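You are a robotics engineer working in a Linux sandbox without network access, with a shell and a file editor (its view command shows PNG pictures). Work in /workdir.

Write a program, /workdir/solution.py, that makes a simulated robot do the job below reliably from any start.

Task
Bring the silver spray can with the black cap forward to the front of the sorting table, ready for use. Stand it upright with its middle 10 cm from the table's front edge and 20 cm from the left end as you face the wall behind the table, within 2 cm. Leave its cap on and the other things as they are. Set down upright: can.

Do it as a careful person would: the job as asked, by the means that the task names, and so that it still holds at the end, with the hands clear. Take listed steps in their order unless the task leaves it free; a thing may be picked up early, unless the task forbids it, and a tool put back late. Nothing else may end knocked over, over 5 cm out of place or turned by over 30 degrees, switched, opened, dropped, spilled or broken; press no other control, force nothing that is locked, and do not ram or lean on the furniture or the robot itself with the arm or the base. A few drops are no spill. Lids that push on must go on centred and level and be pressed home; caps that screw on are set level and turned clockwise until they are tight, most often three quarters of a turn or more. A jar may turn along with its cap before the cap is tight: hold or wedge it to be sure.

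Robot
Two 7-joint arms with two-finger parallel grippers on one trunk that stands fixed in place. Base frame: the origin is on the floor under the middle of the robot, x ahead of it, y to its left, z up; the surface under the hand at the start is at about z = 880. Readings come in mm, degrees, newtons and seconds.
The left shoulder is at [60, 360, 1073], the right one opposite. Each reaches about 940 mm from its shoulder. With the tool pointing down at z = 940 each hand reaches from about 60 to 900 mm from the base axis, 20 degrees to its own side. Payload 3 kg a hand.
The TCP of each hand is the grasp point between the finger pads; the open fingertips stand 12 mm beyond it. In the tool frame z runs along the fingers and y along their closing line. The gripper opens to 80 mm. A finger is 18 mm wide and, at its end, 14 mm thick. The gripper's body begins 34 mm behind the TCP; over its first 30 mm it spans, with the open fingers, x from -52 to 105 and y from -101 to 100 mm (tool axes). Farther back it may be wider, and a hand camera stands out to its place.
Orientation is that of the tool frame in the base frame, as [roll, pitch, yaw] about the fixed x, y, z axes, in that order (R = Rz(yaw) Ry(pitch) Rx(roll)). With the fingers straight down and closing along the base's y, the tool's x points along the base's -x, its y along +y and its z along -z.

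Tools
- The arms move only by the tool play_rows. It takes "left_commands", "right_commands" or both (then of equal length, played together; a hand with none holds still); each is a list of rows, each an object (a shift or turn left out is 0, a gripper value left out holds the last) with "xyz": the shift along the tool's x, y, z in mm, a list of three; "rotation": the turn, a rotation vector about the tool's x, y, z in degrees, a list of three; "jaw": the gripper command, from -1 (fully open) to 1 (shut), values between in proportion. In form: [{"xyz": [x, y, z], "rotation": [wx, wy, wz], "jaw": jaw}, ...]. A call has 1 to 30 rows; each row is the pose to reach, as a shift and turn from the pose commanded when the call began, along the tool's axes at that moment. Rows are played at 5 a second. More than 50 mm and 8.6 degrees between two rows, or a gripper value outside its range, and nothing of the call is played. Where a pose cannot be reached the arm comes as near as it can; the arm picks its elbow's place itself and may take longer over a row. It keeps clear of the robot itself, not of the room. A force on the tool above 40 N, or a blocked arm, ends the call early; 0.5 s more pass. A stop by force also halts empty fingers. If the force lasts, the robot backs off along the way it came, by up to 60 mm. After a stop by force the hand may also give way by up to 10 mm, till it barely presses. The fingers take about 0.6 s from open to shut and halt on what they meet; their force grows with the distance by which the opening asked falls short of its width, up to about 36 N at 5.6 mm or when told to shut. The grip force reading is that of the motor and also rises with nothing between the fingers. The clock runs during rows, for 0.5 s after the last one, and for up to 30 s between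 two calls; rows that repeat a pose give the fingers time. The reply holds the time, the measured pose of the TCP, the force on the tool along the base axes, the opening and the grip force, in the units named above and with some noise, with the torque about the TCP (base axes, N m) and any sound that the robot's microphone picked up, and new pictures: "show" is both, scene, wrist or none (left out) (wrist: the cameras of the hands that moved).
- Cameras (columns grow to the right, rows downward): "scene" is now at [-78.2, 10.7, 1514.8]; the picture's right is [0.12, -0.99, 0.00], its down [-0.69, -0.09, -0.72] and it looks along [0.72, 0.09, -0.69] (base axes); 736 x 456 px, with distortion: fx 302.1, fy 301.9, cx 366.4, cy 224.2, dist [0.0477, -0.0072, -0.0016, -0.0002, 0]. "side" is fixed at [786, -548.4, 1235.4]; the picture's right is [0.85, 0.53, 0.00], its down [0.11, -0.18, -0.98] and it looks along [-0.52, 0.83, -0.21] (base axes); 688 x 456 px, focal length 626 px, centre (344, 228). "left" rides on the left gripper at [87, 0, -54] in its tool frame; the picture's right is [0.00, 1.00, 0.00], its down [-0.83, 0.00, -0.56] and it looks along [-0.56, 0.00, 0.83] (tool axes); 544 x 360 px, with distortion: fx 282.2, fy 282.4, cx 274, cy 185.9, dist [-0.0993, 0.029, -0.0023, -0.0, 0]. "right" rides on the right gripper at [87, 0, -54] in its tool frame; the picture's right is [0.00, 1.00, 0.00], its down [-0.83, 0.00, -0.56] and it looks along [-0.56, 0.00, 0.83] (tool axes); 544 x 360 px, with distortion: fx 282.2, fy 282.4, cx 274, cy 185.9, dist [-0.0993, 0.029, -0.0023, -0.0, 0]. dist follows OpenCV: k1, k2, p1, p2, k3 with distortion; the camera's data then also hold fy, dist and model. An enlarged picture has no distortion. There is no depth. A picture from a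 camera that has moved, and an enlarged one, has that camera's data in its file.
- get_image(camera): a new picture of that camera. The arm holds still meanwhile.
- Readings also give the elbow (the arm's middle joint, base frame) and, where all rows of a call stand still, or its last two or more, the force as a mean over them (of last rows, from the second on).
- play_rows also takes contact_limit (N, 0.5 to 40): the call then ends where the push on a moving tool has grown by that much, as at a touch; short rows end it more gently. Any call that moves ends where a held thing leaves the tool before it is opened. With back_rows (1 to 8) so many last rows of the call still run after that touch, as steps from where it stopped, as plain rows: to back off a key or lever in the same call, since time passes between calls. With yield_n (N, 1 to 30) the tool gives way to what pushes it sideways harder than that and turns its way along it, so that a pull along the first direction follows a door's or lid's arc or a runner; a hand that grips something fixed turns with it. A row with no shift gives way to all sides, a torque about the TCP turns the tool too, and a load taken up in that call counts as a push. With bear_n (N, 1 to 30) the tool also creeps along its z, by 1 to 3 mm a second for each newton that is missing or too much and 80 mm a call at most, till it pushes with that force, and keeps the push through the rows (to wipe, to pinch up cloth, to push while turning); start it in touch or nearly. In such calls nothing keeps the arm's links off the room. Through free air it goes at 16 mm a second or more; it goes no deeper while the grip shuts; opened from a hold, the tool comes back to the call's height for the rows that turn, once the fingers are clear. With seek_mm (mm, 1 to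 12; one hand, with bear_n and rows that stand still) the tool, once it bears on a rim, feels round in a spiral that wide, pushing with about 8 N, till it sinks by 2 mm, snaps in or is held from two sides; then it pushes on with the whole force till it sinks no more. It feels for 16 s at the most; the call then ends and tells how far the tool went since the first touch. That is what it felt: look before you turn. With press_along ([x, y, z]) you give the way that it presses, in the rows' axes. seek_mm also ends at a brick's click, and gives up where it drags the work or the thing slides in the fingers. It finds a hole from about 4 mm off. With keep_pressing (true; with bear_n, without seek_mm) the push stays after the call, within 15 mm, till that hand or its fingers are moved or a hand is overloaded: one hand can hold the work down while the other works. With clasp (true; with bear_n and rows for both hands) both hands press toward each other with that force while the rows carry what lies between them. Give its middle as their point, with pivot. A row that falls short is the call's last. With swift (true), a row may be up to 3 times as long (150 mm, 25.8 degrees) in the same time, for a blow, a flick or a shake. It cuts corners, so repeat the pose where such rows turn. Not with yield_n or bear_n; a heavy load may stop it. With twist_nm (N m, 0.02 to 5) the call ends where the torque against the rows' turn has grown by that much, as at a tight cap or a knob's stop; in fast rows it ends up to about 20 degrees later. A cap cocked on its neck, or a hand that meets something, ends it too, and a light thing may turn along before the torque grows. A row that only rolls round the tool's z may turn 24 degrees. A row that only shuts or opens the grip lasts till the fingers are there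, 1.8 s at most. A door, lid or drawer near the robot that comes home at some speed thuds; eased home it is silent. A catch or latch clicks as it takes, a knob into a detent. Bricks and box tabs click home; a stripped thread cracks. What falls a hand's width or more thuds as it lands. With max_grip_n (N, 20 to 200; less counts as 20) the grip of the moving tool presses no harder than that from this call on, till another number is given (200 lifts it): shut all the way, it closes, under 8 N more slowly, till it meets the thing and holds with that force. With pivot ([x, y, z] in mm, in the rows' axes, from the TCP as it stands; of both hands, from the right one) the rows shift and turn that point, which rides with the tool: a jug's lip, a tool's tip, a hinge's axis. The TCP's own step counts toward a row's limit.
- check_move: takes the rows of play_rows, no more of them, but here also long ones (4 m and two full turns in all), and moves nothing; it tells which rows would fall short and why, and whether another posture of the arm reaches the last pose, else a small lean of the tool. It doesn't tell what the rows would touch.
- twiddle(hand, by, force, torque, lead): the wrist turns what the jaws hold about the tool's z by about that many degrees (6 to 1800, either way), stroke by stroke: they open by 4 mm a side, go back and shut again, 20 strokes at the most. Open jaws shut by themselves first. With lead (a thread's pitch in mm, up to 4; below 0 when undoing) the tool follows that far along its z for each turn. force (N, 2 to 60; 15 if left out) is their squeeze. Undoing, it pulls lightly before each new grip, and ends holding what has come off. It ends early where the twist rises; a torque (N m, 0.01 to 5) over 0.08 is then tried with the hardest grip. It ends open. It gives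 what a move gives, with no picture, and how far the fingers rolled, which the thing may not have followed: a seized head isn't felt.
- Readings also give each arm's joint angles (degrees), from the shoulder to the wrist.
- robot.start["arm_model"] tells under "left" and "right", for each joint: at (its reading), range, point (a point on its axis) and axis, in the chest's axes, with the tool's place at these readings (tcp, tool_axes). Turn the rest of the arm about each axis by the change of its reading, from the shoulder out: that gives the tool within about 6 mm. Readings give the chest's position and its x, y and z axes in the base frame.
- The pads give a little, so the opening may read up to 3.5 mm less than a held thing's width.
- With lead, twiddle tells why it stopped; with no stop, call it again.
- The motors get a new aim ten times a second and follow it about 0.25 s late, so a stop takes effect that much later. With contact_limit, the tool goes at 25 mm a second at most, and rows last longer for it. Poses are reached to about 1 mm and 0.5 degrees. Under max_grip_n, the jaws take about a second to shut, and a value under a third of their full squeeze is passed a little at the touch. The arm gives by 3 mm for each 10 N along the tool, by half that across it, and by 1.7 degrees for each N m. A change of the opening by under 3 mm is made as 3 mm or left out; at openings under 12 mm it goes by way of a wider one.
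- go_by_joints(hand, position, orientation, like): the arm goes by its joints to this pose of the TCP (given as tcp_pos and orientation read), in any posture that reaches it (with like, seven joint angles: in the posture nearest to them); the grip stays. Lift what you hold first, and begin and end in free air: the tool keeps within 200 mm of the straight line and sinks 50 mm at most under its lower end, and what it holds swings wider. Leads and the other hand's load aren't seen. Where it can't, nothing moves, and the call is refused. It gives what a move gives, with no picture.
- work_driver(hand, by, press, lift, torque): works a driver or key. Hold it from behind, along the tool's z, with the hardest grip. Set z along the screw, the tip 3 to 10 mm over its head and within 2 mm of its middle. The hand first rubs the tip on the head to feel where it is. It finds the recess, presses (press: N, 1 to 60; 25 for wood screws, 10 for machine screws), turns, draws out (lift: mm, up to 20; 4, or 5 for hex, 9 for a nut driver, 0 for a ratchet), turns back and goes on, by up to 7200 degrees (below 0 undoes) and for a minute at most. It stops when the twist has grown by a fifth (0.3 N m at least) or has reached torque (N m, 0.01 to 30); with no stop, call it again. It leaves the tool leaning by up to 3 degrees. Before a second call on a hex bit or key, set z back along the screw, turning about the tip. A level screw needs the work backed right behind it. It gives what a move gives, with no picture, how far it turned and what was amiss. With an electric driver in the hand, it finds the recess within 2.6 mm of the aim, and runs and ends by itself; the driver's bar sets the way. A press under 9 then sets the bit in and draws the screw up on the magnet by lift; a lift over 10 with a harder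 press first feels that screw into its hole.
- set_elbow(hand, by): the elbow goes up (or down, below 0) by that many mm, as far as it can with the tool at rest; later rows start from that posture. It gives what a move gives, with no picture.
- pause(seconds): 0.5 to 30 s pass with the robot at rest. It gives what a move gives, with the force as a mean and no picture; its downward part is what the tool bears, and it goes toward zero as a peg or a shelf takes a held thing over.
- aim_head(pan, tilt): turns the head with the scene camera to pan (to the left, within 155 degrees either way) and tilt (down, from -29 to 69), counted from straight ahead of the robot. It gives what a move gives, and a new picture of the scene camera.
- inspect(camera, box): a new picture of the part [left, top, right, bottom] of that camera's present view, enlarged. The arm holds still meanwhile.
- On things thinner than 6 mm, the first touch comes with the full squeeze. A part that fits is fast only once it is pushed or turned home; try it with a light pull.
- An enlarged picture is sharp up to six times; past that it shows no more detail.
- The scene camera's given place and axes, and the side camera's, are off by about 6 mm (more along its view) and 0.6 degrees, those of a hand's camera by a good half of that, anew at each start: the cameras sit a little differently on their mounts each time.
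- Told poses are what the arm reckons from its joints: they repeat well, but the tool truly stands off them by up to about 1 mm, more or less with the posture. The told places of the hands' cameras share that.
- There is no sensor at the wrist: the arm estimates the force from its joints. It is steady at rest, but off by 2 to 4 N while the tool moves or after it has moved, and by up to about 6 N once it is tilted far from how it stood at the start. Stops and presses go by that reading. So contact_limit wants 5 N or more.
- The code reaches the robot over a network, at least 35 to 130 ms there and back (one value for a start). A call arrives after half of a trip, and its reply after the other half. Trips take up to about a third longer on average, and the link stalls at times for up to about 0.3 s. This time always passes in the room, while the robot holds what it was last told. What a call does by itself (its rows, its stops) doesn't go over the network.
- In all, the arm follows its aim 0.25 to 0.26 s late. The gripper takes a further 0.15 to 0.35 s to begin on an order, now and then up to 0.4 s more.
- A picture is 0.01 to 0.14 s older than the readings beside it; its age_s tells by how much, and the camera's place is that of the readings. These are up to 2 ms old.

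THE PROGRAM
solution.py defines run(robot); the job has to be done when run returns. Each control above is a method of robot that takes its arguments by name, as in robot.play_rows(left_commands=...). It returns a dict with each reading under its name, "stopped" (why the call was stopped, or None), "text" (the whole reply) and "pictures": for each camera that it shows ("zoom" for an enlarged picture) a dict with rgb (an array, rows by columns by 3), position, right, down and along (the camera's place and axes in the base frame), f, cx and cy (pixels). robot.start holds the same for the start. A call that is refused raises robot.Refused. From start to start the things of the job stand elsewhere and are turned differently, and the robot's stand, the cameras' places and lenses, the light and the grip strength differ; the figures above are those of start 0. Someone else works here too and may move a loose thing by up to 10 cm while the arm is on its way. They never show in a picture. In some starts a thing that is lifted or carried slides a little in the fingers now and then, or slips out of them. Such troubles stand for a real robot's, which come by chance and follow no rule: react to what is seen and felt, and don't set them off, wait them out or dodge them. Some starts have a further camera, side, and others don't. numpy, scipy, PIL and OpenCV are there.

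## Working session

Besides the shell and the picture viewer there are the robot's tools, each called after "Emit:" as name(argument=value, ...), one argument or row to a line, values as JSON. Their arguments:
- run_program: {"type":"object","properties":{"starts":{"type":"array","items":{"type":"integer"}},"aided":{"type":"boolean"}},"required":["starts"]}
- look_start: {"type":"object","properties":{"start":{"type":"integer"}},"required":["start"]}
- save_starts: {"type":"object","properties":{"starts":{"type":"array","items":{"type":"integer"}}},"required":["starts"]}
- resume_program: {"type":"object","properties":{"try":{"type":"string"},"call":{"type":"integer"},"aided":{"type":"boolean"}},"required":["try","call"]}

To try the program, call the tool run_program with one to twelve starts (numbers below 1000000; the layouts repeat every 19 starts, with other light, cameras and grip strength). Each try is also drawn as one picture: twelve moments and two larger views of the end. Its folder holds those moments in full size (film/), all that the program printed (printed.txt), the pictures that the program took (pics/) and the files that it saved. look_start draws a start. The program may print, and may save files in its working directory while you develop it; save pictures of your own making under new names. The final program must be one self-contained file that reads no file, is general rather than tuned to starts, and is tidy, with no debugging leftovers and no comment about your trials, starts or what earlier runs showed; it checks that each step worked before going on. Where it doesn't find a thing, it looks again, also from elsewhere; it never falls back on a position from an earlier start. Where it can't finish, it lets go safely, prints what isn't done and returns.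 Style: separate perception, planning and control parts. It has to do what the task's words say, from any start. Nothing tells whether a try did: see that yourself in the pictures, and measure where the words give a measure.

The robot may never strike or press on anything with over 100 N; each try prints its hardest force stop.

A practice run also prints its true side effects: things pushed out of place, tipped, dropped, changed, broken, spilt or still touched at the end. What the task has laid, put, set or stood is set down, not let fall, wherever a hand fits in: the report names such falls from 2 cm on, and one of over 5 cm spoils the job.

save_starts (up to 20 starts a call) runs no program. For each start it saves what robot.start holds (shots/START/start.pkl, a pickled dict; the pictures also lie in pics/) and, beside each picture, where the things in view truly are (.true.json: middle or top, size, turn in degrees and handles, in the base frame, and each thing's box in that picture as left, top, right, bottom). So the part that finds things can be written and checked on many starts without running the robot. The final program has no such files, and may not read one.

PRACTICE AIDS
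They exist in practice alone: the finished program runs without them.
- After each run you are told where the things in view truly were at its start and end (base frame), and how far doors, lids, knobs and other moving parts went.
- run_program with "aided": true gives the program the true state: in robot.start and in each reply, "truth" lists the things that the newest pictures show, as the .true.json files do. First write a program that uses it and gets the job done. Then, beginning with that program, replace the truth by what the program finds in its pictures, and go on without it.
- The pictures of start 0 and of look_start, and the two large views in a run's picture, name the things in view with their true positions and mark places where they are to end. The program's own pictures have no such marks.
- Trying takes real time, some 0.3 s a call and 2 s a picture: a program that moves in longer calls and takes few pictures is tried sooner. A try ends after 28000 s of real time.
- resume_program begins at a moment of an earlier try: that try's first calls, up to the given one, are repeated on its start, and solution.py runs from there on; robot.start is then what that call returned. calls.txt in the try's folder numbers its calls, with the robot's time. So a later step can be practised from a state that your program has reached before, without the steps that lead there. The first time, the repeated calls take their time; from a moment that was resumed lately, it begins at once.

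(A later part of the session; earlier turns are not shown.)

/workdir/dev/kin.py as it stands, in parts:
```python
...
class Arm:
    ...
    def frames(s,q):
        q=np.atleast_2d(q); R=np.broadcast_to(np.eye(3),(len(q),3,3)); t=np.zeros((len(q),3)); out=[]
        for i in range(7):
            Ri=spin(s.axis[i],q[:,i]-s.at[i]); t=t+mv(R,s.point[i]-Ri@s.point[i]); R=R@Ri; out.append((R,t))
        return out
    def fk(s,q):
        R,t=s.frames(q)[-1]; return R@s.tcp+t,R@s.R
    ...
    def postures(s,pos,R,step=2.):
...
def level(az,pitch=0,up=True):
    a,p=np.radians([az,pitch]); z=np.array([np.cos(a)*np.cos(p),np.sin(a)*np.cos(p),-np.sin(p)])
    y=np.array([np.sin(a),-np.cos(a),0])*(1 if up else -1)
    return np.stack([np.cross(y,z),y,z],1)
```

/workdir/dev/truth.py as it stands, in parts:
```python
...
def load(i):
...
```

```bash
cd /workdir && cat dev/kin.py > solution.py && cat >> solution.py <<'EOF'
from scipy.spatial.transform import Rotation as Rot
np.set_printoptions(precision=1,suppress=True,linewidth=200)
def run(robot):
    st=robot.start; h='left'; a=Arm(st,h)
    T={t['name']:t for t in st['truth']}; can=np.array(T['capped cleaner can']['centre'][:2])
    last=[st]
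    def pose(): return np.array(last[0][h+'_tcp_pos']),Rot.from_euler('xyz',last[0][h+'_orientation'],degrees=True).as_matrix()
    def joints(): return np.radians(last[0][h+'_joint angles'])
    def log(r,tag):
        last[0]=r; print(tag,r['time_s'],r[h+'_tcp_pos'],r[h+'_orientation'],r[h+'_joint angles'],r[h+'_elbow'],r[h+'_ft_force'],r[h+'_finger_gap'],r[h+'_finger_force'],r['stopped'],'fk',a.fk(joints())[0][0]-r[h+'_tcp_pos'])
    def rows(p1,R1,step=25,jaw=None):
        p0,R0=pose(); d=R0.T@(p1-p0); w=Rot.from_matrix(R0.T@R1).as_rotvec(degrees=True)
        n=int(max(1,np.ceil(np.linalg.norm(d)/step),np.ceil(np.linalg.norm(w)/5)))
        return [dict(xyz=list(d*k/n),rotation=list(w*k/n)) for k in range(1,n+1)]
    def move(p1,R1,tag,step=25,**k):
        r=robot.play_rows(**{h+'_commands':rows(p1,R1,step)},**k); log(r,tag); return r
    p,R=pose(); r=move(p+[0,60,80],R,'up'); print(r['text'])
    R=level(-70); g=np.array([*can,1000])-4*R[:,2]; pre=g-130*R[:,2]
    for tgt in (pre+[0,0,150],):
        q=a.postures(tgt,R); q=q[np.abs(q-joints()).max(1).argmin()]; print(np.degrees(q))
        r=robot.go_by_joints(hand=h,position=list(tgt),orientation=list(Rot.from_matrix(R).as_euler('xyz',degrees=True)),like=list(np.degrees(q))); log(r,'joints'); print(r['text'])
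    r=robot.check_move(left_commands=rows(g,R)); print(r['text'], r.keys())
    r=robot.check_move(left_commands=[dict(xyz=[0,0,300]),dict(xyz=[0,0,600]),dict(xyz=[0,0,900])]); print(r['text'])
    move(pre,R,'pre',show='both')
    for b in (80,50,25,0): move(g-b*R[:,2],R,'app',show='wrist')
    robot.get_image(camera='side'); robot.inspect(camera='side',box=[350,220,560,440])
    r=robot.play_rows(left_commands=[dict(jaw=1)]*2,show='wrist'); log(r,'shut'); print(r['text'])
    move(g+[0,0,25],R,'lift',step=8,show='both'); r=robot.pause(seconds=.5); log(r,'pause')
    goal=np.array([440,0,1000.]); R2=level(-85)
    move(goal-4*R2[:,2]+[0,0,25],R2,'carry',step=15,show='both')
    r=move(goal-4*R2[:,2]-[0,0,8],R2,'down',step=4,contact_limit=6,show='wrist'); print(r['text'])
    r=robot.play_rows(left_commands=[dict(jaw=-1)]*2,show='wrist'); log(r,'open')
    p,R=pose(); move(p-100*R[:,2],R,'back',show='both')
    for k in range(3):
        p,R=pose(); move(p+[60,40,0],R,'x')
    for k in range(3):
        p,R=pose(); move(p,R,'still')
    print(r['truth'])
EOF
```

```text
(no output)
```

Emit:
run_program(
  starts=[0],
  aided=true,
)

```text
start 0: the program ran to its end; ended at 29 s after 24 calls; force stops 0; side effects: none; picture: runs/003_start0/film.png
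truly, at the start (base frame, mm): capped cleaner can middle [520.0, 29.0, 962.0], turned -82.0 degrees; can cap middle [520.0, 29.0, 1063.0], turned -82.0 degrees; tied video cable middle [470.0, -253.0, 889.0], turned -100.0 degrees; parts bin middle [780.0, -380.0, 950.0], turned -90.0 degrees
truly, at the end (base frame, mm): capped cleaner can middle [440.0, 0.0, 962.0], turned -97.0 degrees; can cap middle [440.0, 0.0, 1063.0], turned -97.0 degrees; tied video cable middle [470.0, -253.0, 889.0], turned -100.0 degrees; parts bin middle [780.0, -380.0, 950.0], turned -90.0 degrees
0.16, -0.08, 0.01]
right_finger_gap: 80.0
right_finger_force: 0.1
right_joint angles: [14.7, -12.8, 8.0, 115.5, 1.8, 77.1, 22.1]
right_elbow: [66.0, -346.0, 1398.9]
left joints allow a turn about the tool's z of: [210.0, -110.0]
chest position: [0.1, 0.2, 1073.2]
chest axes: [[1.0, 0.0, -0.0001], [0.0, 1.0, 0.0], [0.0001, 0.0, 1.0]]
head pan, tilt: [7.1, 43.8]
stopped in row 9 (left hand): the force on the tool changed by as much as was asked; the commanded pose now lies on the row's line, as far along as the tool got
open 21.1 [439.7, 4.2, 1000.2] [121.2, -89.9, -26.4] [121.7, -79.7, -89.3, 143.1, 90.1, 7.8, 6.7] [293.1, 581.0, 1130.8] [-2.4, -1.6, 2.8] 79.6 0.0 None fk [-0.4 -0.5  0.4]
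back 22.7 [430.8, 103.7, 1000.2] [131.0, -89.8, -36.3] [99.4, -67.1, -89.1, 155.7, 69.4, 23.3, 29.3] [189.1, 632.9, 1197.1] [-3.6, -3.2, 0.6] 79.6 0.1 None fk [ 0.3  0.4 -0. ]
x 23.9 [491.5, 143.5, 1000.7] [137.3, -89.9, -42.7] [99.2, -61.6, -93.8, 147.5, 59.0, 33.6, 39.1] [186.0, 624.1, 1218.1] [-4.3, -5.8, 1.5] 79.6 0.1 None fk [0.2 0.4 0. ]
x 25.1 [550.8, 184.0, 1001.0] [137.5, -89.9, -42.9] [101.9, -59.0, -99.3, 137.4, 52.4, 42.1, 45.5] [196.9, 615.1, 1224.1] [-4.0, -0.9, 2.2] 79.6 0.1 None fk [ 0.3  0.5 -0. ]
x 26.3 [610.4, 223.7, 1000.7] [129.5, -89.9, -35.0] [106.7, -59.2, -104.9, 125.6, 46.7, 49.4, 51.2] [217.1, 608.2, 1215.9] [-3.3, -4.5, 4.8] 79.6 0.0 None fk [-0.1 -0.5  0.8]
still 27.1 [610.5, 224.2, 1000.7] [124.5, -89.9, -29.8] [106.5, -59.3, -104.9, 125.7, 46.9, 49.1, 51.1] [217.1, 608.2, 1215.9] [-2.9, -4.5, 3.8] 79.6 0.0 None fk [0.5 0.7 0.1]
still 27.9 [610.5, 224.2, 1000.7] [126.1, -89.9, -31.4] [106.5, -59.2, -104.9, 125.7, 46.9, 49.1, 51.1] [217.1, 608.2, 1215.9] [-3.0, -4.6, 3.9] 79.6 0.0 None fk [0.6 0.8 0.1]
still 28.7 [610.5, 224.2, 1000.7] [125.9, -89.9, -31.2] [106.5, -59.2, -104.9, 125.7, 46.9, 49.1, 51.1] [217.1, 608.2, 1215.9] [-3.0, -4.6, 3.9] 79.6 0.1 None fk [0.6 0.8 0.1]
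[{'name': 'capped cleaner can', 'centre': [440.0, 0.0, 962.0], 'size': [64.0, 64.0, 165.0], 'yaw': -97.0, 'tilt': 0, 'foot_top_z': [880.0, 1045.0]}, {'name': 'can cap', 'centre': [440.0, 0.0, 1063.0], 'size': [44.0, 44.0, 35.0], 'yaw': -97.0, 'tilt': 0, 'foot_top_z': [1045.0, 1080.0]}, {'name': 'tied video cable', 'centre': [470.0, -253.0, 889.0], 'size': [128.0, 86.0, 19.0], 'yaw': -100.0, 'tilt': 0, 'foot_top_z': [880.0, 899.0]}, {'name': 'parts bin', 'centre': [780.0, -380.0, 950.0], 'size': [290.0, 320.0, 140.0], 'yaw': -90.0, 'tilt': 0, 'foot_top_z': [880.0, 1020.0]}]
```

```bash
cd /workdir/runs/003_start0; ls . pics; grep -v -E '^(right_|chest|head|left_|time_s)' printed.txt | cut -c1-420 | head -40; cat calls.txt | cut -c1-120 | head -8
```

```text
.:
calls.txt
film
film.png
pics
printed.txt
solution.py

pics:
000_left.json
000_left.png
000_right.json
000_right.png
000_scene.json
000_scene.png
000_side.json
000_side.png
005_left.json
005_left.png
005_scene.json
005_scene.png
006_left.json
006_left.png
007_left.json
007_left.png
008_left.json
008_left.png
009_left.json
009_left.png
010_side.json
010_side.png
011_zoom.json
011_zoom.png
012_left.json
012_left.png
014_left.json
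014_left.png
014_scene.json
014_scene.png
016_left.json
016_left.png
016_scene.json
016_scene.png
017_left.json
017_left.png
018_left.json
018_left.png
019_left.json
019_left.png
019_scene.json
019_scene.png
up 1.4 [578.0, 265.9, 1183.3] [-179.9, 0.0, 179.9] [9.1, -6.6, 1.1, 109.6, 0.2, 77.0, 10.0] [105.1, 351.0, 1396.0] [-1.5, -1.3, -2.5] 80.0 0.1 None fk [0.  0.2 0.2]
left joints allow a turn about the tool's z of: [220.0, -110.0]
[ 88.9 -73.8 -63.  154.7  77.8   5.1  43. ]
<frozen runpy>:88: UserWarning: Gimbal lock detected. Setting third angle to zero since it is not possible to uniquely determine all angles.
joints 4.4 [474.3, 154.4, 1150.0] [-178.8, -89.9, -71.2] [87.9, -71.7, -62.6, 154.4, 80.1, 7.0, 41.9] [123.0, 650.0, 1209.0] [-3.9, -3.3, 3.5] 80.0 0.0 None fk [-0.2  0.5 -0.4]
every row is in reach dict_keys(['stopped', 'text', 'every row is in reach', 'truth', 'pictures'])
left hand would fall short: row 2, 3 (row 2: joint 1 at its end (1 is at the shoulder); short by 240.0 mm and 0.0 degrees; no clear posture reaches the last pose from here)
pre 6.6 [473.2, 155.4, 999.8] [-12.2, -89.8, 122.2] [93.6, -81.4, -88.2, 154.6, 80.4, 7.5, 14.8] [161.9, 666.1, 1123.0] [-2.3, -4.2, 0.4] 80.0 0.1 None fk [ 0.3  0.3 -0.1]
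app 7.9 [491.9, 107.3, 999.8] [-178.6, -90.0, -71.3] [105.5, -76.6, -89.4, 145.7, 101.3, 10.8, -3.1] [221.8, 633.9, 1146.9] [-2.1, -3.1, 0.8] 80.0 0.1 None fk [0.  0.1 0. ]
app 8.9 [501.4, 80.4, 1000.3] [172.3, -90.0, -62.2] [111.5, -73.9, -90.7, 141.6, 108.2, 13.3, -8.4] [247.8, 612.9, 1159.9] [-4.0, -3.4, 0.2] 80.0 0.1 None fk [ 0.4 -0.3  0.3]
app 9.9 [511.0, 56.0, 1000.2] [-172.5, -90.0, -77.4] [116.8, -72.5, -92.0, 137.9, 112.9, 14.6, -12.0] [270.1, 593.0, 1164.9] [-2.6, -3.4, 1.6] 80.0 0.1 None fk [-0.3 -0.3 -0.3]
app 10.8 [518.0, 32.0, 1000.0] [168.4, -90.0, -58.9] [121.7, -71.0, -93.2, 134.7, 115.2, 16.0, -13.1] [288.0, 572.1, 1171.9] [-2.2, -4.0, 1.9] 80.0 0.1 None fk [-0.7 -0.4  0.1]
shut 13.0 [518.2, 32.5, 1000.2] [31.8, -89.9, 77.8] [121.6, -71.0, -93.2, 134.7, 115.2, 16.0, -13.0] [286.9, 572.8, 1171.0] [-1.5, -3.9, 1.2] 62.6 35.7 None fk [-0.3 -0.1 -0.1]
left joints allow a turn about the tool's z of: [220.0, -200.0]
lift 14.4 [518.7, 32.8, 1024.5] [-101.1, -90.0, -148.8] [120.5, -68.7, -90.1, 134.8, 118.3, 15.2, -12.4] [281.2, 572.2, 1188.0] [-3.0, -3.1, -3.0] 62.6 36.0 None fk [-0.1  0.4 -0.4]
pause 15.5 [518.6, 32.7, 1024.3] [67.0, -90.0, 43.1] [120.5, -68.8, -90.1, 134.8, 118.3, 15.3, -12.4] [281.2, 572.1, 1187.0] [-3.2, -3.2, -2.9] 62.6 35.9 None fk [0.1 0.3 0.2]
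carry 17.3 [439.0, 4.2, 1025.0] [143.2, -89.9, -48.0] [121.1, -79.4, -85.5, 143.1, 93.4, 5.7, 6.6] [289.9, 582.1, 1137.0] [-2.4, -1.8, -3.0] 62.6 36.2 None fk [0.3 0.1 0.3]
down 19.6 [439.7, 4.0, 1000.2] [-32.8, -90.0, 127.5] [121.7, -79.7, -89.3, 143.1, 90.1, 7.8, 6.7] [293.1, 581.0, 1130.8] [-2.9, -2.6, 0.8] 62.6 35.8 stopped in row 9 (left hand): the force on the tool changed by as much as was asked; the commanded pose now lies on the row's line, as far along as the tool got fk [-0.4 -0.3  0.4]
left joints allow a turn about the tool's z of: [210.0, -110.0]
stopped in row 9 (left hand): the force on the tool changed by as much as was asked; the commanded pose now lies on the row's line, as far along as the tool got
open 21.1 [439.7, 4.2, 1000.2] [121.2, -89.9, -26.4] [121.7, -79.7, -89.3, 143.1, 90.1, 7.8, 6.7] [293.1, 581.0, 1130.8] [-2.4, -1.6, 2.8] 79.6 0.0 None fk [-0.4 -0.5  0.4]
back 22.7 [430.8, 103.7, 1000.2] [131.0, -89.8, -36.3] [99.4, -67.1, -89.1, 155.7, 69.4, 23.3, 29.3] [189.1, 632.9, 1197.1] [-3.6, -3.2, 0.6] 79.6 0.1 None fk [ 0.3  0.4 -0. ]
x 23.9 [491.5, 143.5, 1000.7] [137.3, -89.9, -42.7] [99.2, -61.6, -93.8, 147.5, 59.0, 33.6, 39.1] [186.0, 624.1, 1218.1] [-4.3, -5.8, 1.5] 79.6 0.1 None fk [0.2 0.4 0. ]
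x 25.1 [550.8, 184.0, 1001.0] [137.5, -89.9, -42.9] [101.9, -59.0, -99.3, 137.4, 52.4, 42.1, 45.5] [196.9, 615.1, 1224.1] [-4.0, -0.9, 2.2] 79.6 0.1 None fk [ 0.3  0.5 -0. ]
x 26.3 [610.4, 223.7, 1000.7] [129.5, -89.9, -35.0] [106.7, -59.2, -104.9, 125.6, 46.7, 49.4, 51.2] [217.1, 608.2, 1215.9] [-3.3, -4.5, 4.8] 79.6 0.0 None fk [-0.1 -0.5  0.8]
still 27.1 [610.5, 224.2, 1000.7] [124.5, -89.9, -29.8] [106.5, -59.3, -104.9, 125.7, 46.9, 49.1, 51.1] [217.1, 608.2, 1215.9] [-2.9, -4.5, 3.8] 79.6 0.0 None fk [0.5 0.7 0.1]
still 27.9 [610.5, 224.2, 1000.7] [126.1, -89.9, -31.4] [106.5, -59.2, -104.9, 125.7, 46.9, 49.1, 51.1] [217.1, 608.2, 1215.9] [-3.0, -4.6, 3.9] 79.6 0.0 None fk [0.6 0.8 0.1]
still 28.7 [610.5, 224.2, 1000.7] [125.9, -89.9, -31.2] [106.5, -59.2, -104.9, 125.7, 46.9, 49.1, 51.1] [217.1, 608.2, 1215.9] [-3.0, -4.6, 3.9] 79.6 0.1 None fk [0.6 0.8 0.1]
[{'name': 'capped cleaner can', 'centre': [440.0, 0.0, 962.0], 'size': [64.0, 64.0, 165.0], 'yaw': -97.0, 'tilt': 0, 'foot_top_z': [880.0, 1045.0]}, {'name': 'can cap', 'centre': [440.0, 0.0, 1063.0], 'size': [44.0, 44.0, 35.0], 'yaw': -97.0, 'tilt': 0, 'foot_top_z': [1045.0, 1080.0]}, {'name': 'tied video cable', 'centre': [470.0, -253.0, 889.0], 'size': [128.0, 86.0, 19.0], 'yaw': -100.0, 'tilt': 0, 'foot_top_z': [
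1 1.4 s play_rows
2 4.4 s go_by_joints
3 4.5 s check_move
4 4.6 s check_move
5 6.6 s play_rows
6 7.9 s play_rows
7 8.9 s play_rows
8 9.9 s play_rows
```

View /workdir/runs/003_start0/film.png

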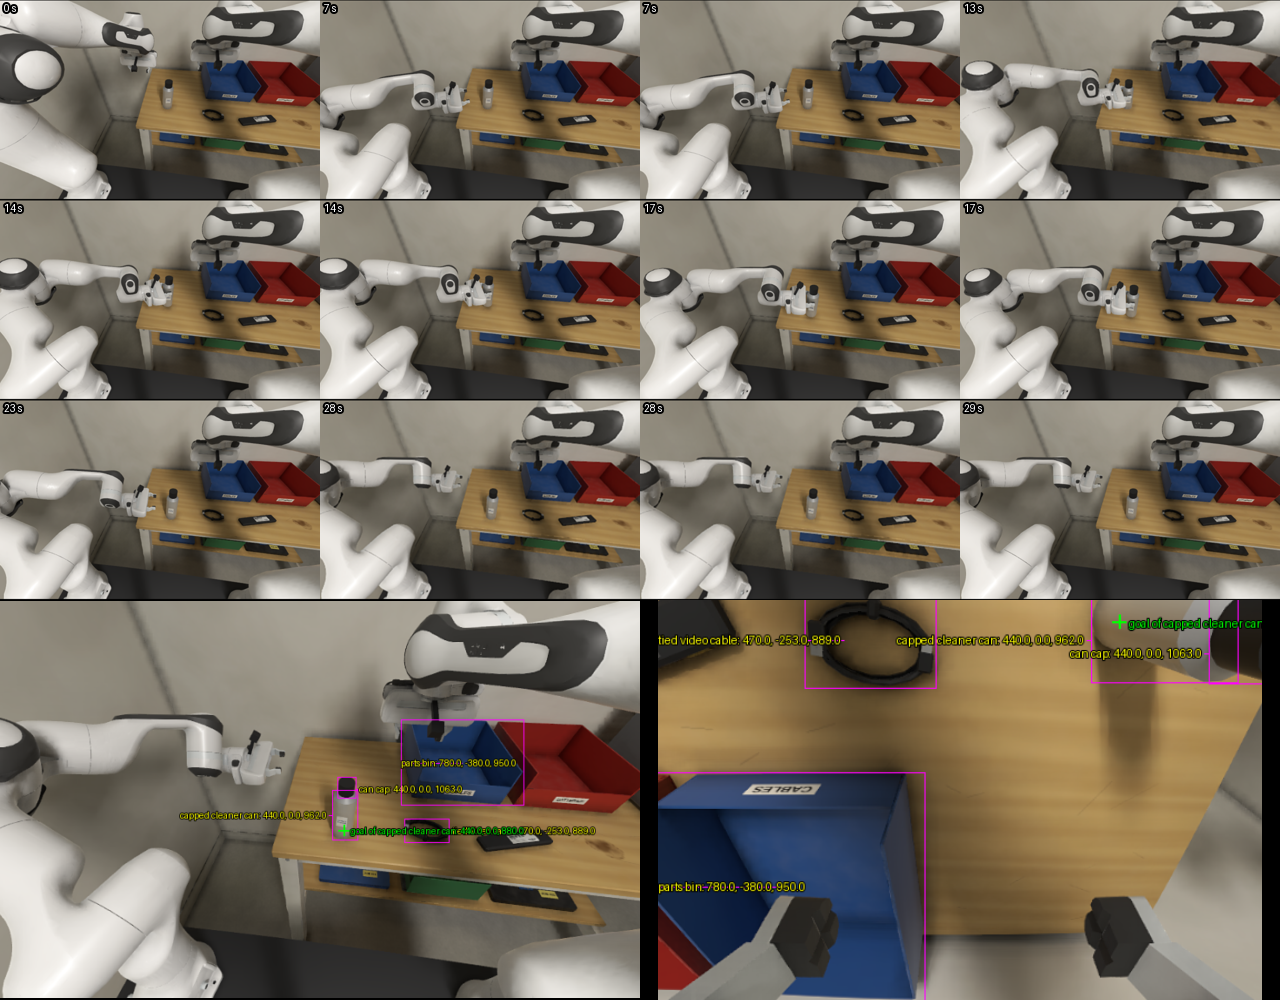

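```bash
cd /workdir; cat > dev/mont.py <<'EOF'
import sys,cv2,numpy as np
out,cols,w=sys.argv[1],int(sys.argv[2]),int(sys.argv[3]); ims=[]
for f in sys.argv[4:]:
    im=cv2.imread(f); s=min(w/im.shape[1],w*.662/im.shape[0]); im=cv2.resize(im,None,fx=s,fy=s,interpolation=cv2.INTER_AREA)
    c=np.zeros((int(w*.662)+1,w+1,3),np.uint8); c[:im.shape[0],:im.shape[1]]=im
    cv2.putText(c,'/'.join(f.split('/')[-3::2])[:-4],(3,14),0,.45,(0,255,255),1); ims.append(c)
while len(ims)%cols: ims.append(ims[0]*0)
cv2.imwrite(out,np.vstack([np.hstack(ims[i:i+cols]) for i in range(0,len(ims),cols)]))
EOF
cd runs/003_start0/pics; python3 /workdir/dev/mont.py /workdir/pics/o.png 3 500 005_left.png 006_left.png 007_left.png 008_left.png 009_left.png 012_left.png 010_side.png 011_zoom.png 014_left.png; cat 011_zoom.json
```

```text
{"position": [786.0, -548.4, 1235.4], "right": [0.8499, 0.527, 0.0], "down": [0.1097, -0.1769, -0.9781], "along": [-0.5155, 0.8312, -0.2082], "f": 1298.4, "cx": 113.9, "cy": 16.6, "age_s": 0.096}
```

View /workdir/pics/o.png

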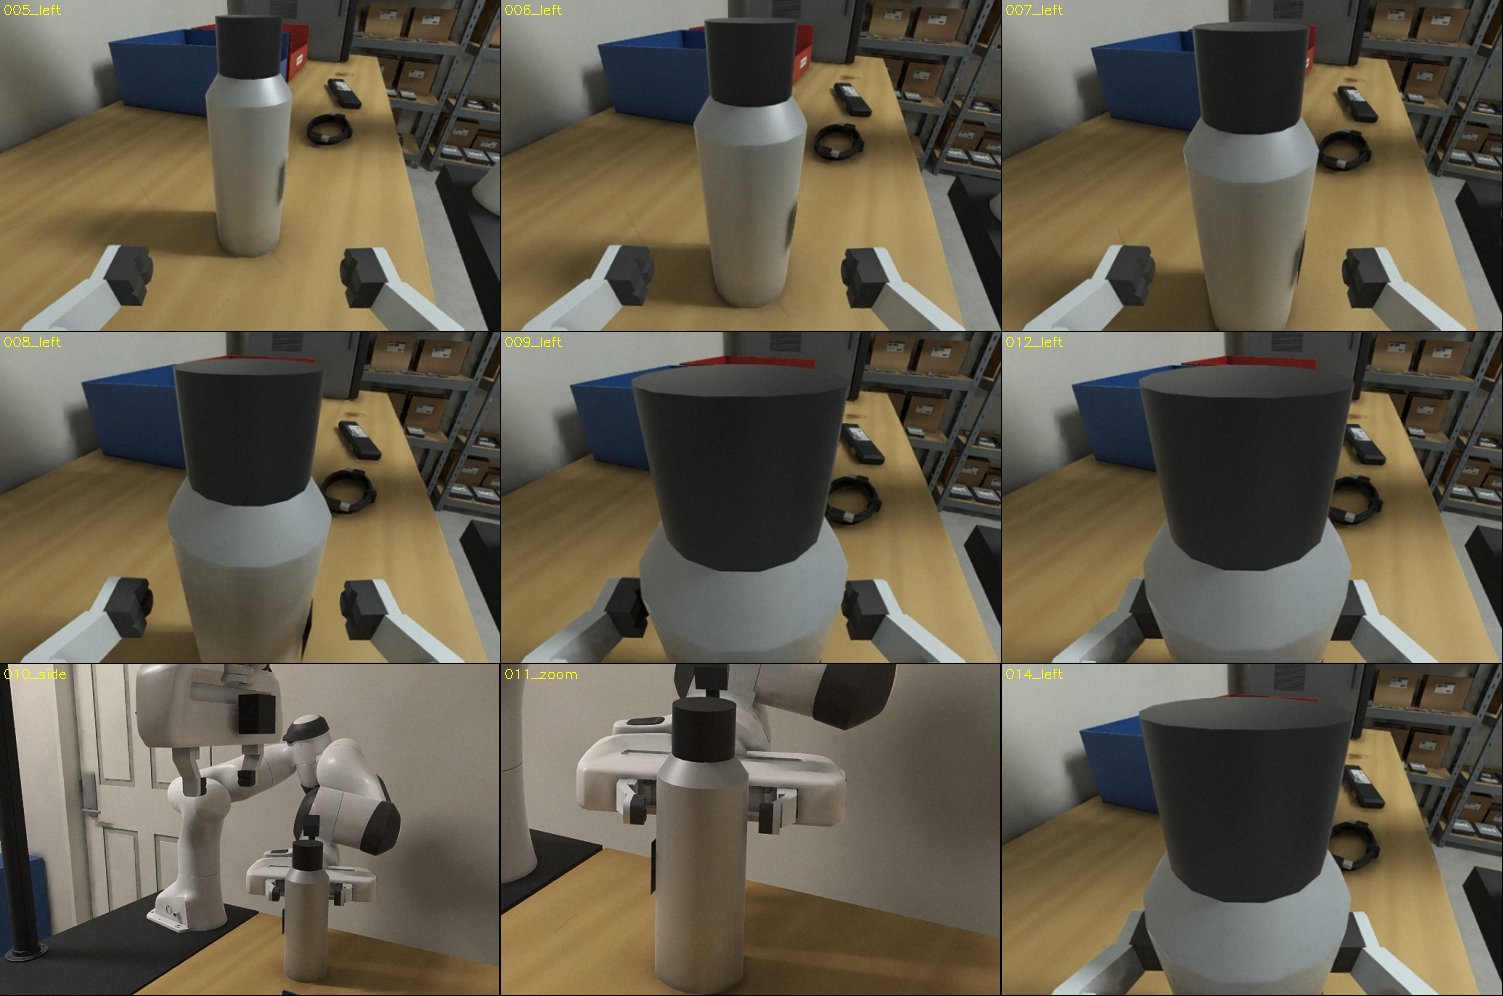

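```bash
cd /workdir/dev && cat > t4.py <<'EOF'
from kin import *; from truth import load
from scipy.spatial.transform import Rotation as Rot
import re,cv2
np.set_printoptions(precision=1,suppress=True,linewidth=200)
d,t=load(0); a=Arm(d,'left')
L=[]
for l in open('../runs/003_start0/printed.txt'):
    if ' fk [' in l:
        g=re.findall(r'\[([^\]]*)\]',l); L.append((l.split()[0],np.radians(eval(g[2]))))
def jac(q):
    F=a.frames(q); p,R=a.fk(q); J=np.zeros((6,7))
    for i,(Ri,ti) in enumerate(F):
        ax=Ri[0]@a.axis[i]; J[:3,i]=np.cross(ax,p[0]-(Ri[0]@a.point[i]+ti[0]))/1000; J[3:,i]=ax
    return J,p[0],R[0]
for (n0,q0),(n1,q1) in zip(L[1:],L[2:]):
    p0,R0=a.fk(q0);p1,R1=a.fk(q1); q=q0.copy(); w=Rot.from_matrix(R1[0]@R0[0].T).as_rotvec()
    for s in np.r_[np.linspace(0,1,30),1,1]:
        J,p,R=jac(q); e=np.r_[(p0[0]+(p1[0]-p0[0])*s-p)/1000,Rot.from_matrix(Rot.from_rotvec(w*s).as_matrix()@R0[0]@R.T).as_rotvec()]
        q=q+np.linalg.pinv(J)@e
    print(n1,np.degrees(q1-q0),np.degrees(q-q1))
ims=[]
for i in range(18):
    d,t=load(i); ims.append(d['pictures']['left' if i%2 else 'right']['rgb'][250:360,60:480])
    ims[-1]=ims[-1].copy()
    for x in (60,105,315,360): cv2.line(ims[-1],(x,0),(x,110),(255,0,0),1)
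    cv2.line(ims[-1],(0,18),(420,18),(255,0,0),1)
cv2.imwrite('../pics/o.png',np.vstack([np.hstack(ims[i:i+3]) for i in range(0,18,3)])[...,::-1])
EOF
python3 t4.py
```

```text
pre [  5.7  -9.7 -25.6   0.2   0.3   0.5 -27.1] [-0.  -0.2 -0.   0.  -0.2 -0.2  0.1]
app [ 11.9   4.8  -1.2  -8.9  20.9   3.3 -17.9] [ 0.4 -8.3  0.8 -1.2  0.7 -7.3 -4.7]
app [ 6.   2.7 -1.3 -4.1  6.9  2.5 -5.3] [ 0.  -0.4  0.  -0.1  0.  -0.3 -0.2]
app [ 5.3  1.4 -1.3 -3.7  4.7  1.3 -3.6] [-0.   0.6 -0.1  0.1 -0.1  0.5  0.4]
app [ 4.9  1.5 -1.2 -3.2  2.3  1.4 -1.1] [-0.  -0.4  0.1 -0.1  0.1 -0.3 -0.3]
shut [-0.1  0.   0.   0.   0.   0.   0.1] [-0. -0.  0. -0.  0. -0. -0.]
lift [-1.1  2.3  3.1  0.1  3.1 -0.8  0.6] [ 0.  -0.4  0.1 -0.1  0.1 -0.3 -0.3]
pause [ 0.  -0.1  0.   0.   0.   0.1  0. ] [-0.  0. -0.  0. -0.  0.  0.]
carry [  0.6 -10.6   4.6   8.3 -24.9  -9.6  19. ] [-0.2  2.  -0.3  0.1  0.6  1.8  0.4]
down [ 0.6 -0.3 -3.8  0.  -3.3  2.1  0.1] [ 0.  -0.4  0.1 -0.  -0.2 -0.4 -0. ]
open [0. 0. 0. 0. 0. 0. 0.] [-0. -0. -0.  0. -0.  0.  0.]
back [-22.3  12.6   0.2  12.6 -20.7  15.5  22.6] [-0.  -0.3 -0.   0.  -0.3 -0.3  0.2]
x [ -0.2   5.5  -4.7  -8.2 -10.4  10.3   9.8] [ 0.   0.4 -0.  -0.1  0.4  0.3 -0.2]
x [  2.7   2.6  -5.5 -10.1  -6.6   8.5   6.4] [-0.  -0.2  0.1  0.  -0.2 -0.2  0.1]
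x [  4.8  -0.2  -5.6 -11.8  -5.7   7.3   5.7] [ 0.  0. -0. -0.  0.  0. -0.]
still [-0.2 -0.1  0.   0.1  0.2 -0.3 -0.1] [ 0.  0. -0. -0.  0.  0. -0.]
still [0.  0.1 0.  0.  0.  0.  0. ] [-0. -0.  0.  0. -0. -0.  0.]
still [0. 0. 0. 0. 0. 0. 0.] [-0.  0.  0.  0. -0.  0.  0.]
```

View /workdir/pics/o.png

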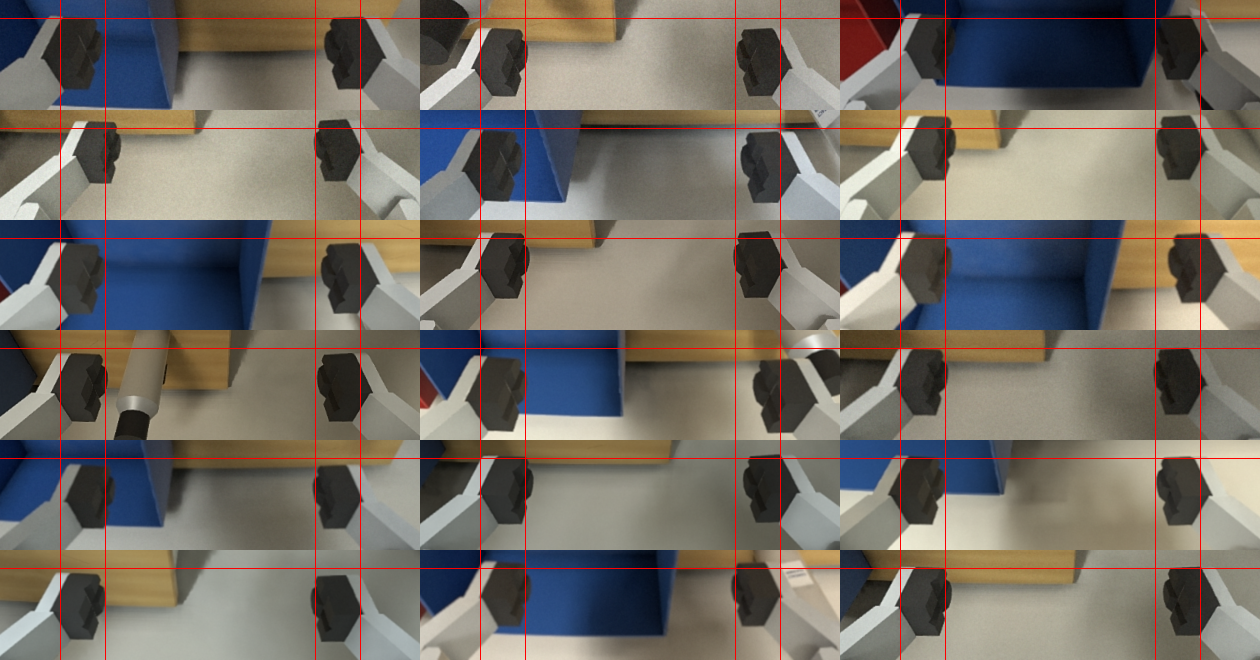

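```bash
cd /workdir/dev && cat > t5.py <<'EOF'
from kin import *; from truth import load
from scipy.spatial.transform import Rotation as Rot
import cv2
np.set_printoptions(precision=2,suppress=True,linewidth=200)
for i in range(5):
    d,t=load(i)
    for h in('left','right'):
        p=d['pictures'][h]; R=Rot.from_euler('xyz',d[h+'_orientation'],degrees=True).as_matrix()
        print(R.T@(p['position']-d[h+'_tcp_pos']),R.T@p['along'],p['cx'],p['cy'],end=' | ')
    print()
ims=[]
for i in (5,7,17):
    d,t=load(i); im=d['pictures']['left']['rgb']; im=(255*(im/255.)**.7).astype(np.uint8)
    row=[]
    for x0 in (90,360):
        c=cv2.resize(im[250:360,x0:x0+100],None,fx=5,fy=5,interpolation=cv2.INTER_CUBIC)
        for k in range(0,110,10):
            cv2.putText(c,str(250+k),(0,k*5+7),0,.35,(255,0,0)); cv2.putText(c,str(x0+k),(k*5-8,545),0,.35,(255,0,0))
            for j in range(0,100,10): cv2.circle(c,(j*5+2,k*5+2),1,(255,0,0),-1)
        row.append(c)
    ims.append(np.vstack(row))
cv2.imwrite('../pics/o.png',np.hstack(ims)[...,::-1])
EOF
python3 t5.py
```

```text
[ 86.7    0.15 -54.1 ] [-0.56 -0.    0.83] 274.0 185.9 | [ 87.2   0.6 -53.6] [-0.56 -0.    0.83] 274.0 185.9 | 
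[ 86.4    0.25 -54.  ] [-0.56  0.    0.83] 274.0 185.9 | [ 86.6    1.05 -53.2 ] [-0.56 -0.    0.83] 274.0 185.9 | 
[ 86.9   0.2 -54. ] [-0.56 -0.    0.83] 274.0 185.9 | [ 87.2  -0.3 -53.6] [-0.56 -0.    0.83] 274.0 185.9 | 
[ 84.71   0.2  -51.35] [-0.56 -0.    0.83] 274.0 185.9 | [ 86.7   0.7 -53.4] [-0.56 -0.    0.83] 274.0 185.9 | 
[ 86.8   -0.35 -54.1 ] [-0.56 -0.    0.83] 274.0 185.9 | [ 86.3  -0.7 -53.5] [-0.56 -0.    0.83] 274.0 185.9 | 
```

View /workdir/pics/o.png

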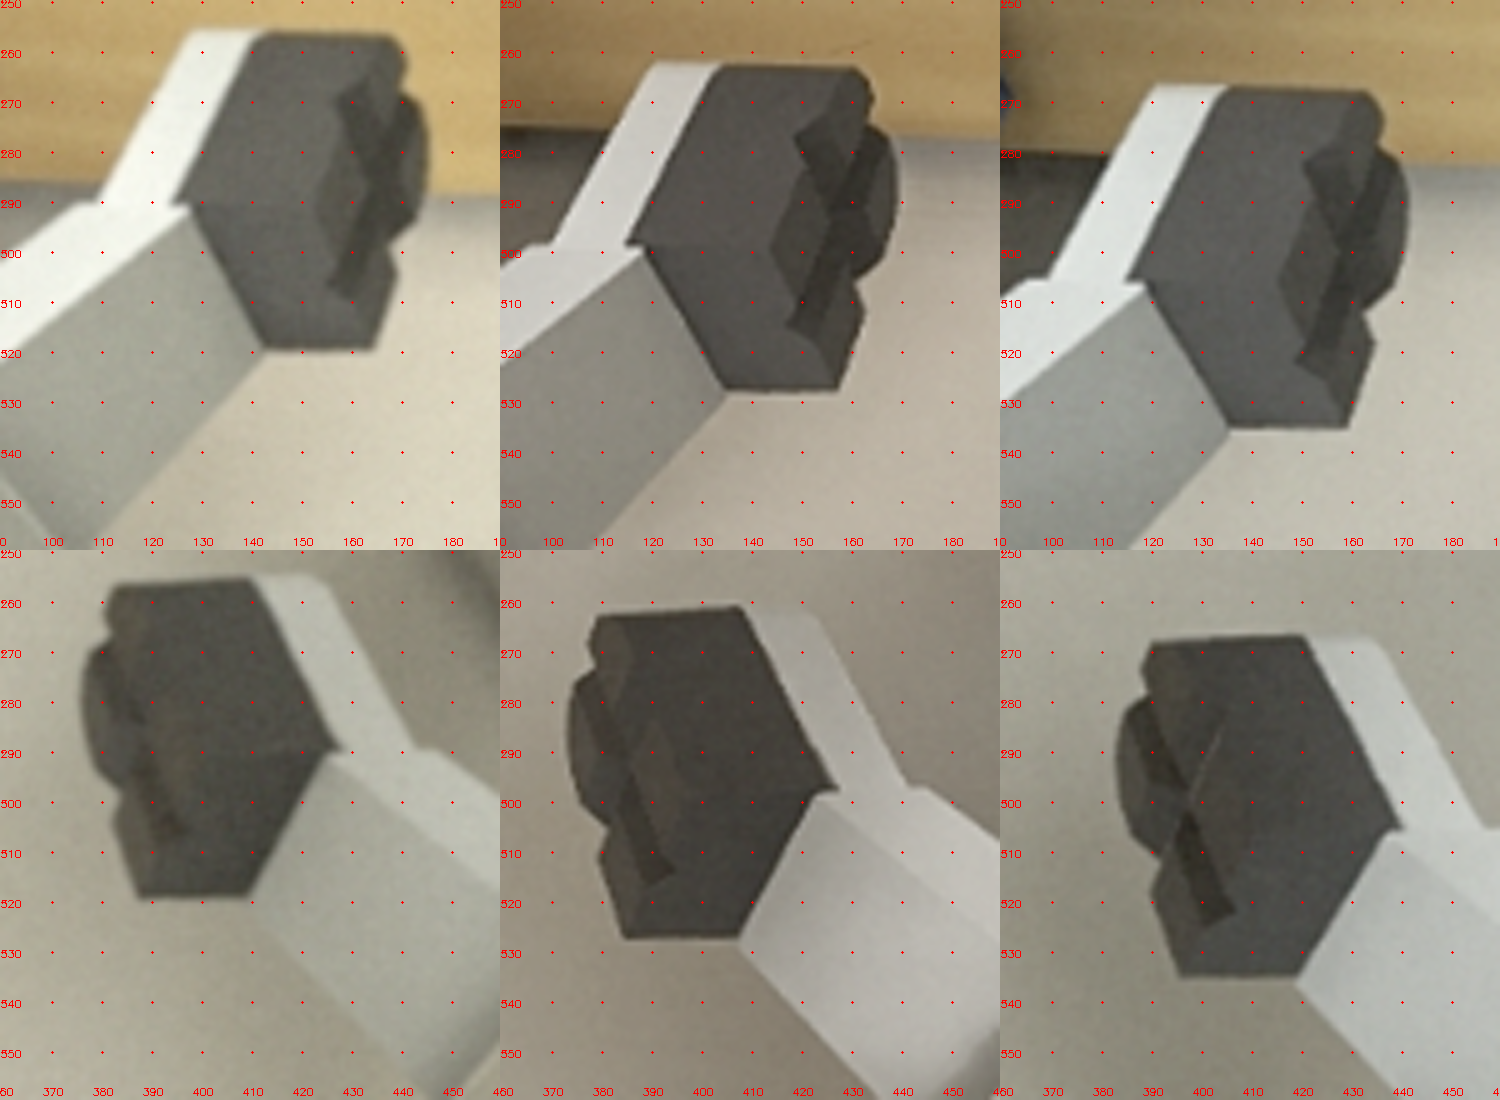

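Emit:
save_starts(
  starts=[19,20,21,22,23,24,25,26,27,28,29,30,31,32,33,34,35,36,37],
)

```text
shots/19: start.pkl, pics/000_scene.true.json, pics/000_right.true.json, pics/000_left.true.json, pics/000_side.true.json
shots/20: start.pkl, pics/000_scene.true.json, pics/000_right.true.json, pics/000_left.true.json, pics/000_side.true.json
shots/21: start.pkl, pics/000_scene.true.json, pics/000_right.true.json, pics/000_left.true.json, pics/000_side.true.json
shots/22: start.pkl, pics/000_scene.true.json, pics/000_right.true.json, pics/000_left.true.json, pics/000_side.true.json
shots/23: start.pkl, pics/000_scene.true.json, pics/000_right.true.json, pics/000_left.true.json, pics/000_side.true.json
shots/24: start.pkl, pics/000_scene.true.json, pics/000_right.true.json, pics/000_left.true.json, pics/000_side.true.json
shots/25: start.pkl, pics/000_scene.true.json, pics/000_right.true.json, pics/000_left.true.json, pics/000_side.true.json
shots/26: start.pkl, pics/000_scene.true.json, pics/000_right.true.json, pics/000_left.true.json, pics/000_side.true.json
shots/27: start.pkl, pics/000_scene.true.json, pics/000_right.true.json, pics/000_left.true.json, pics/000_side.true.json
shots/28: start.pkl, pics/000_scene.true.json, pics/000_right.true.json, pics/000_left.true.json, pics/000_side.true.json
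shots/29: start.pkl, pics/000_scene.true.json, pics/000_right.true.json, pics/000_left.true.json, pics/000_side.true.json
shots/30: start.pkl, pics/000_scene.true.json, pics/000_right.true.json, pics/000_left.true.json, pics/000_side.true.json
shots/31: start.pkl, pics/000_scene.true.json, pics/000_right.true.json, pics/000_left.true.json, pics/000_side.true.json
shots/32: start.pkl, pics/000_scene.true.json, pics/000_right.true.json, pics/000_left.true.json, pics/000_side.true.json
shots/33: start.pkl, pics/000_scene.true.json, pics/000_right.true.json, pics/000_left.true.json, pics/000_side.true.json
shots/34: start.pkl, pics/000_scene.true.json, pics/000_right.true.json, pics/000_left.true.json, pics/000_side.true.json
shots/35: start.pkl, pics/000_scene.true.json, pics/000_right.true.json, pics/000_left.true.json, pics/000_side.true.json
shots/36: start.pkl, pics/000_scene.true.json, pics/000_right.true.json, pics/000_left.true.json, pics/000_side.true.json
shots/37: start.pkl, pics/000_scene.true.json, pics/000_right.true.json, pics/000_left.true.json, pics/000_side.true.json
```

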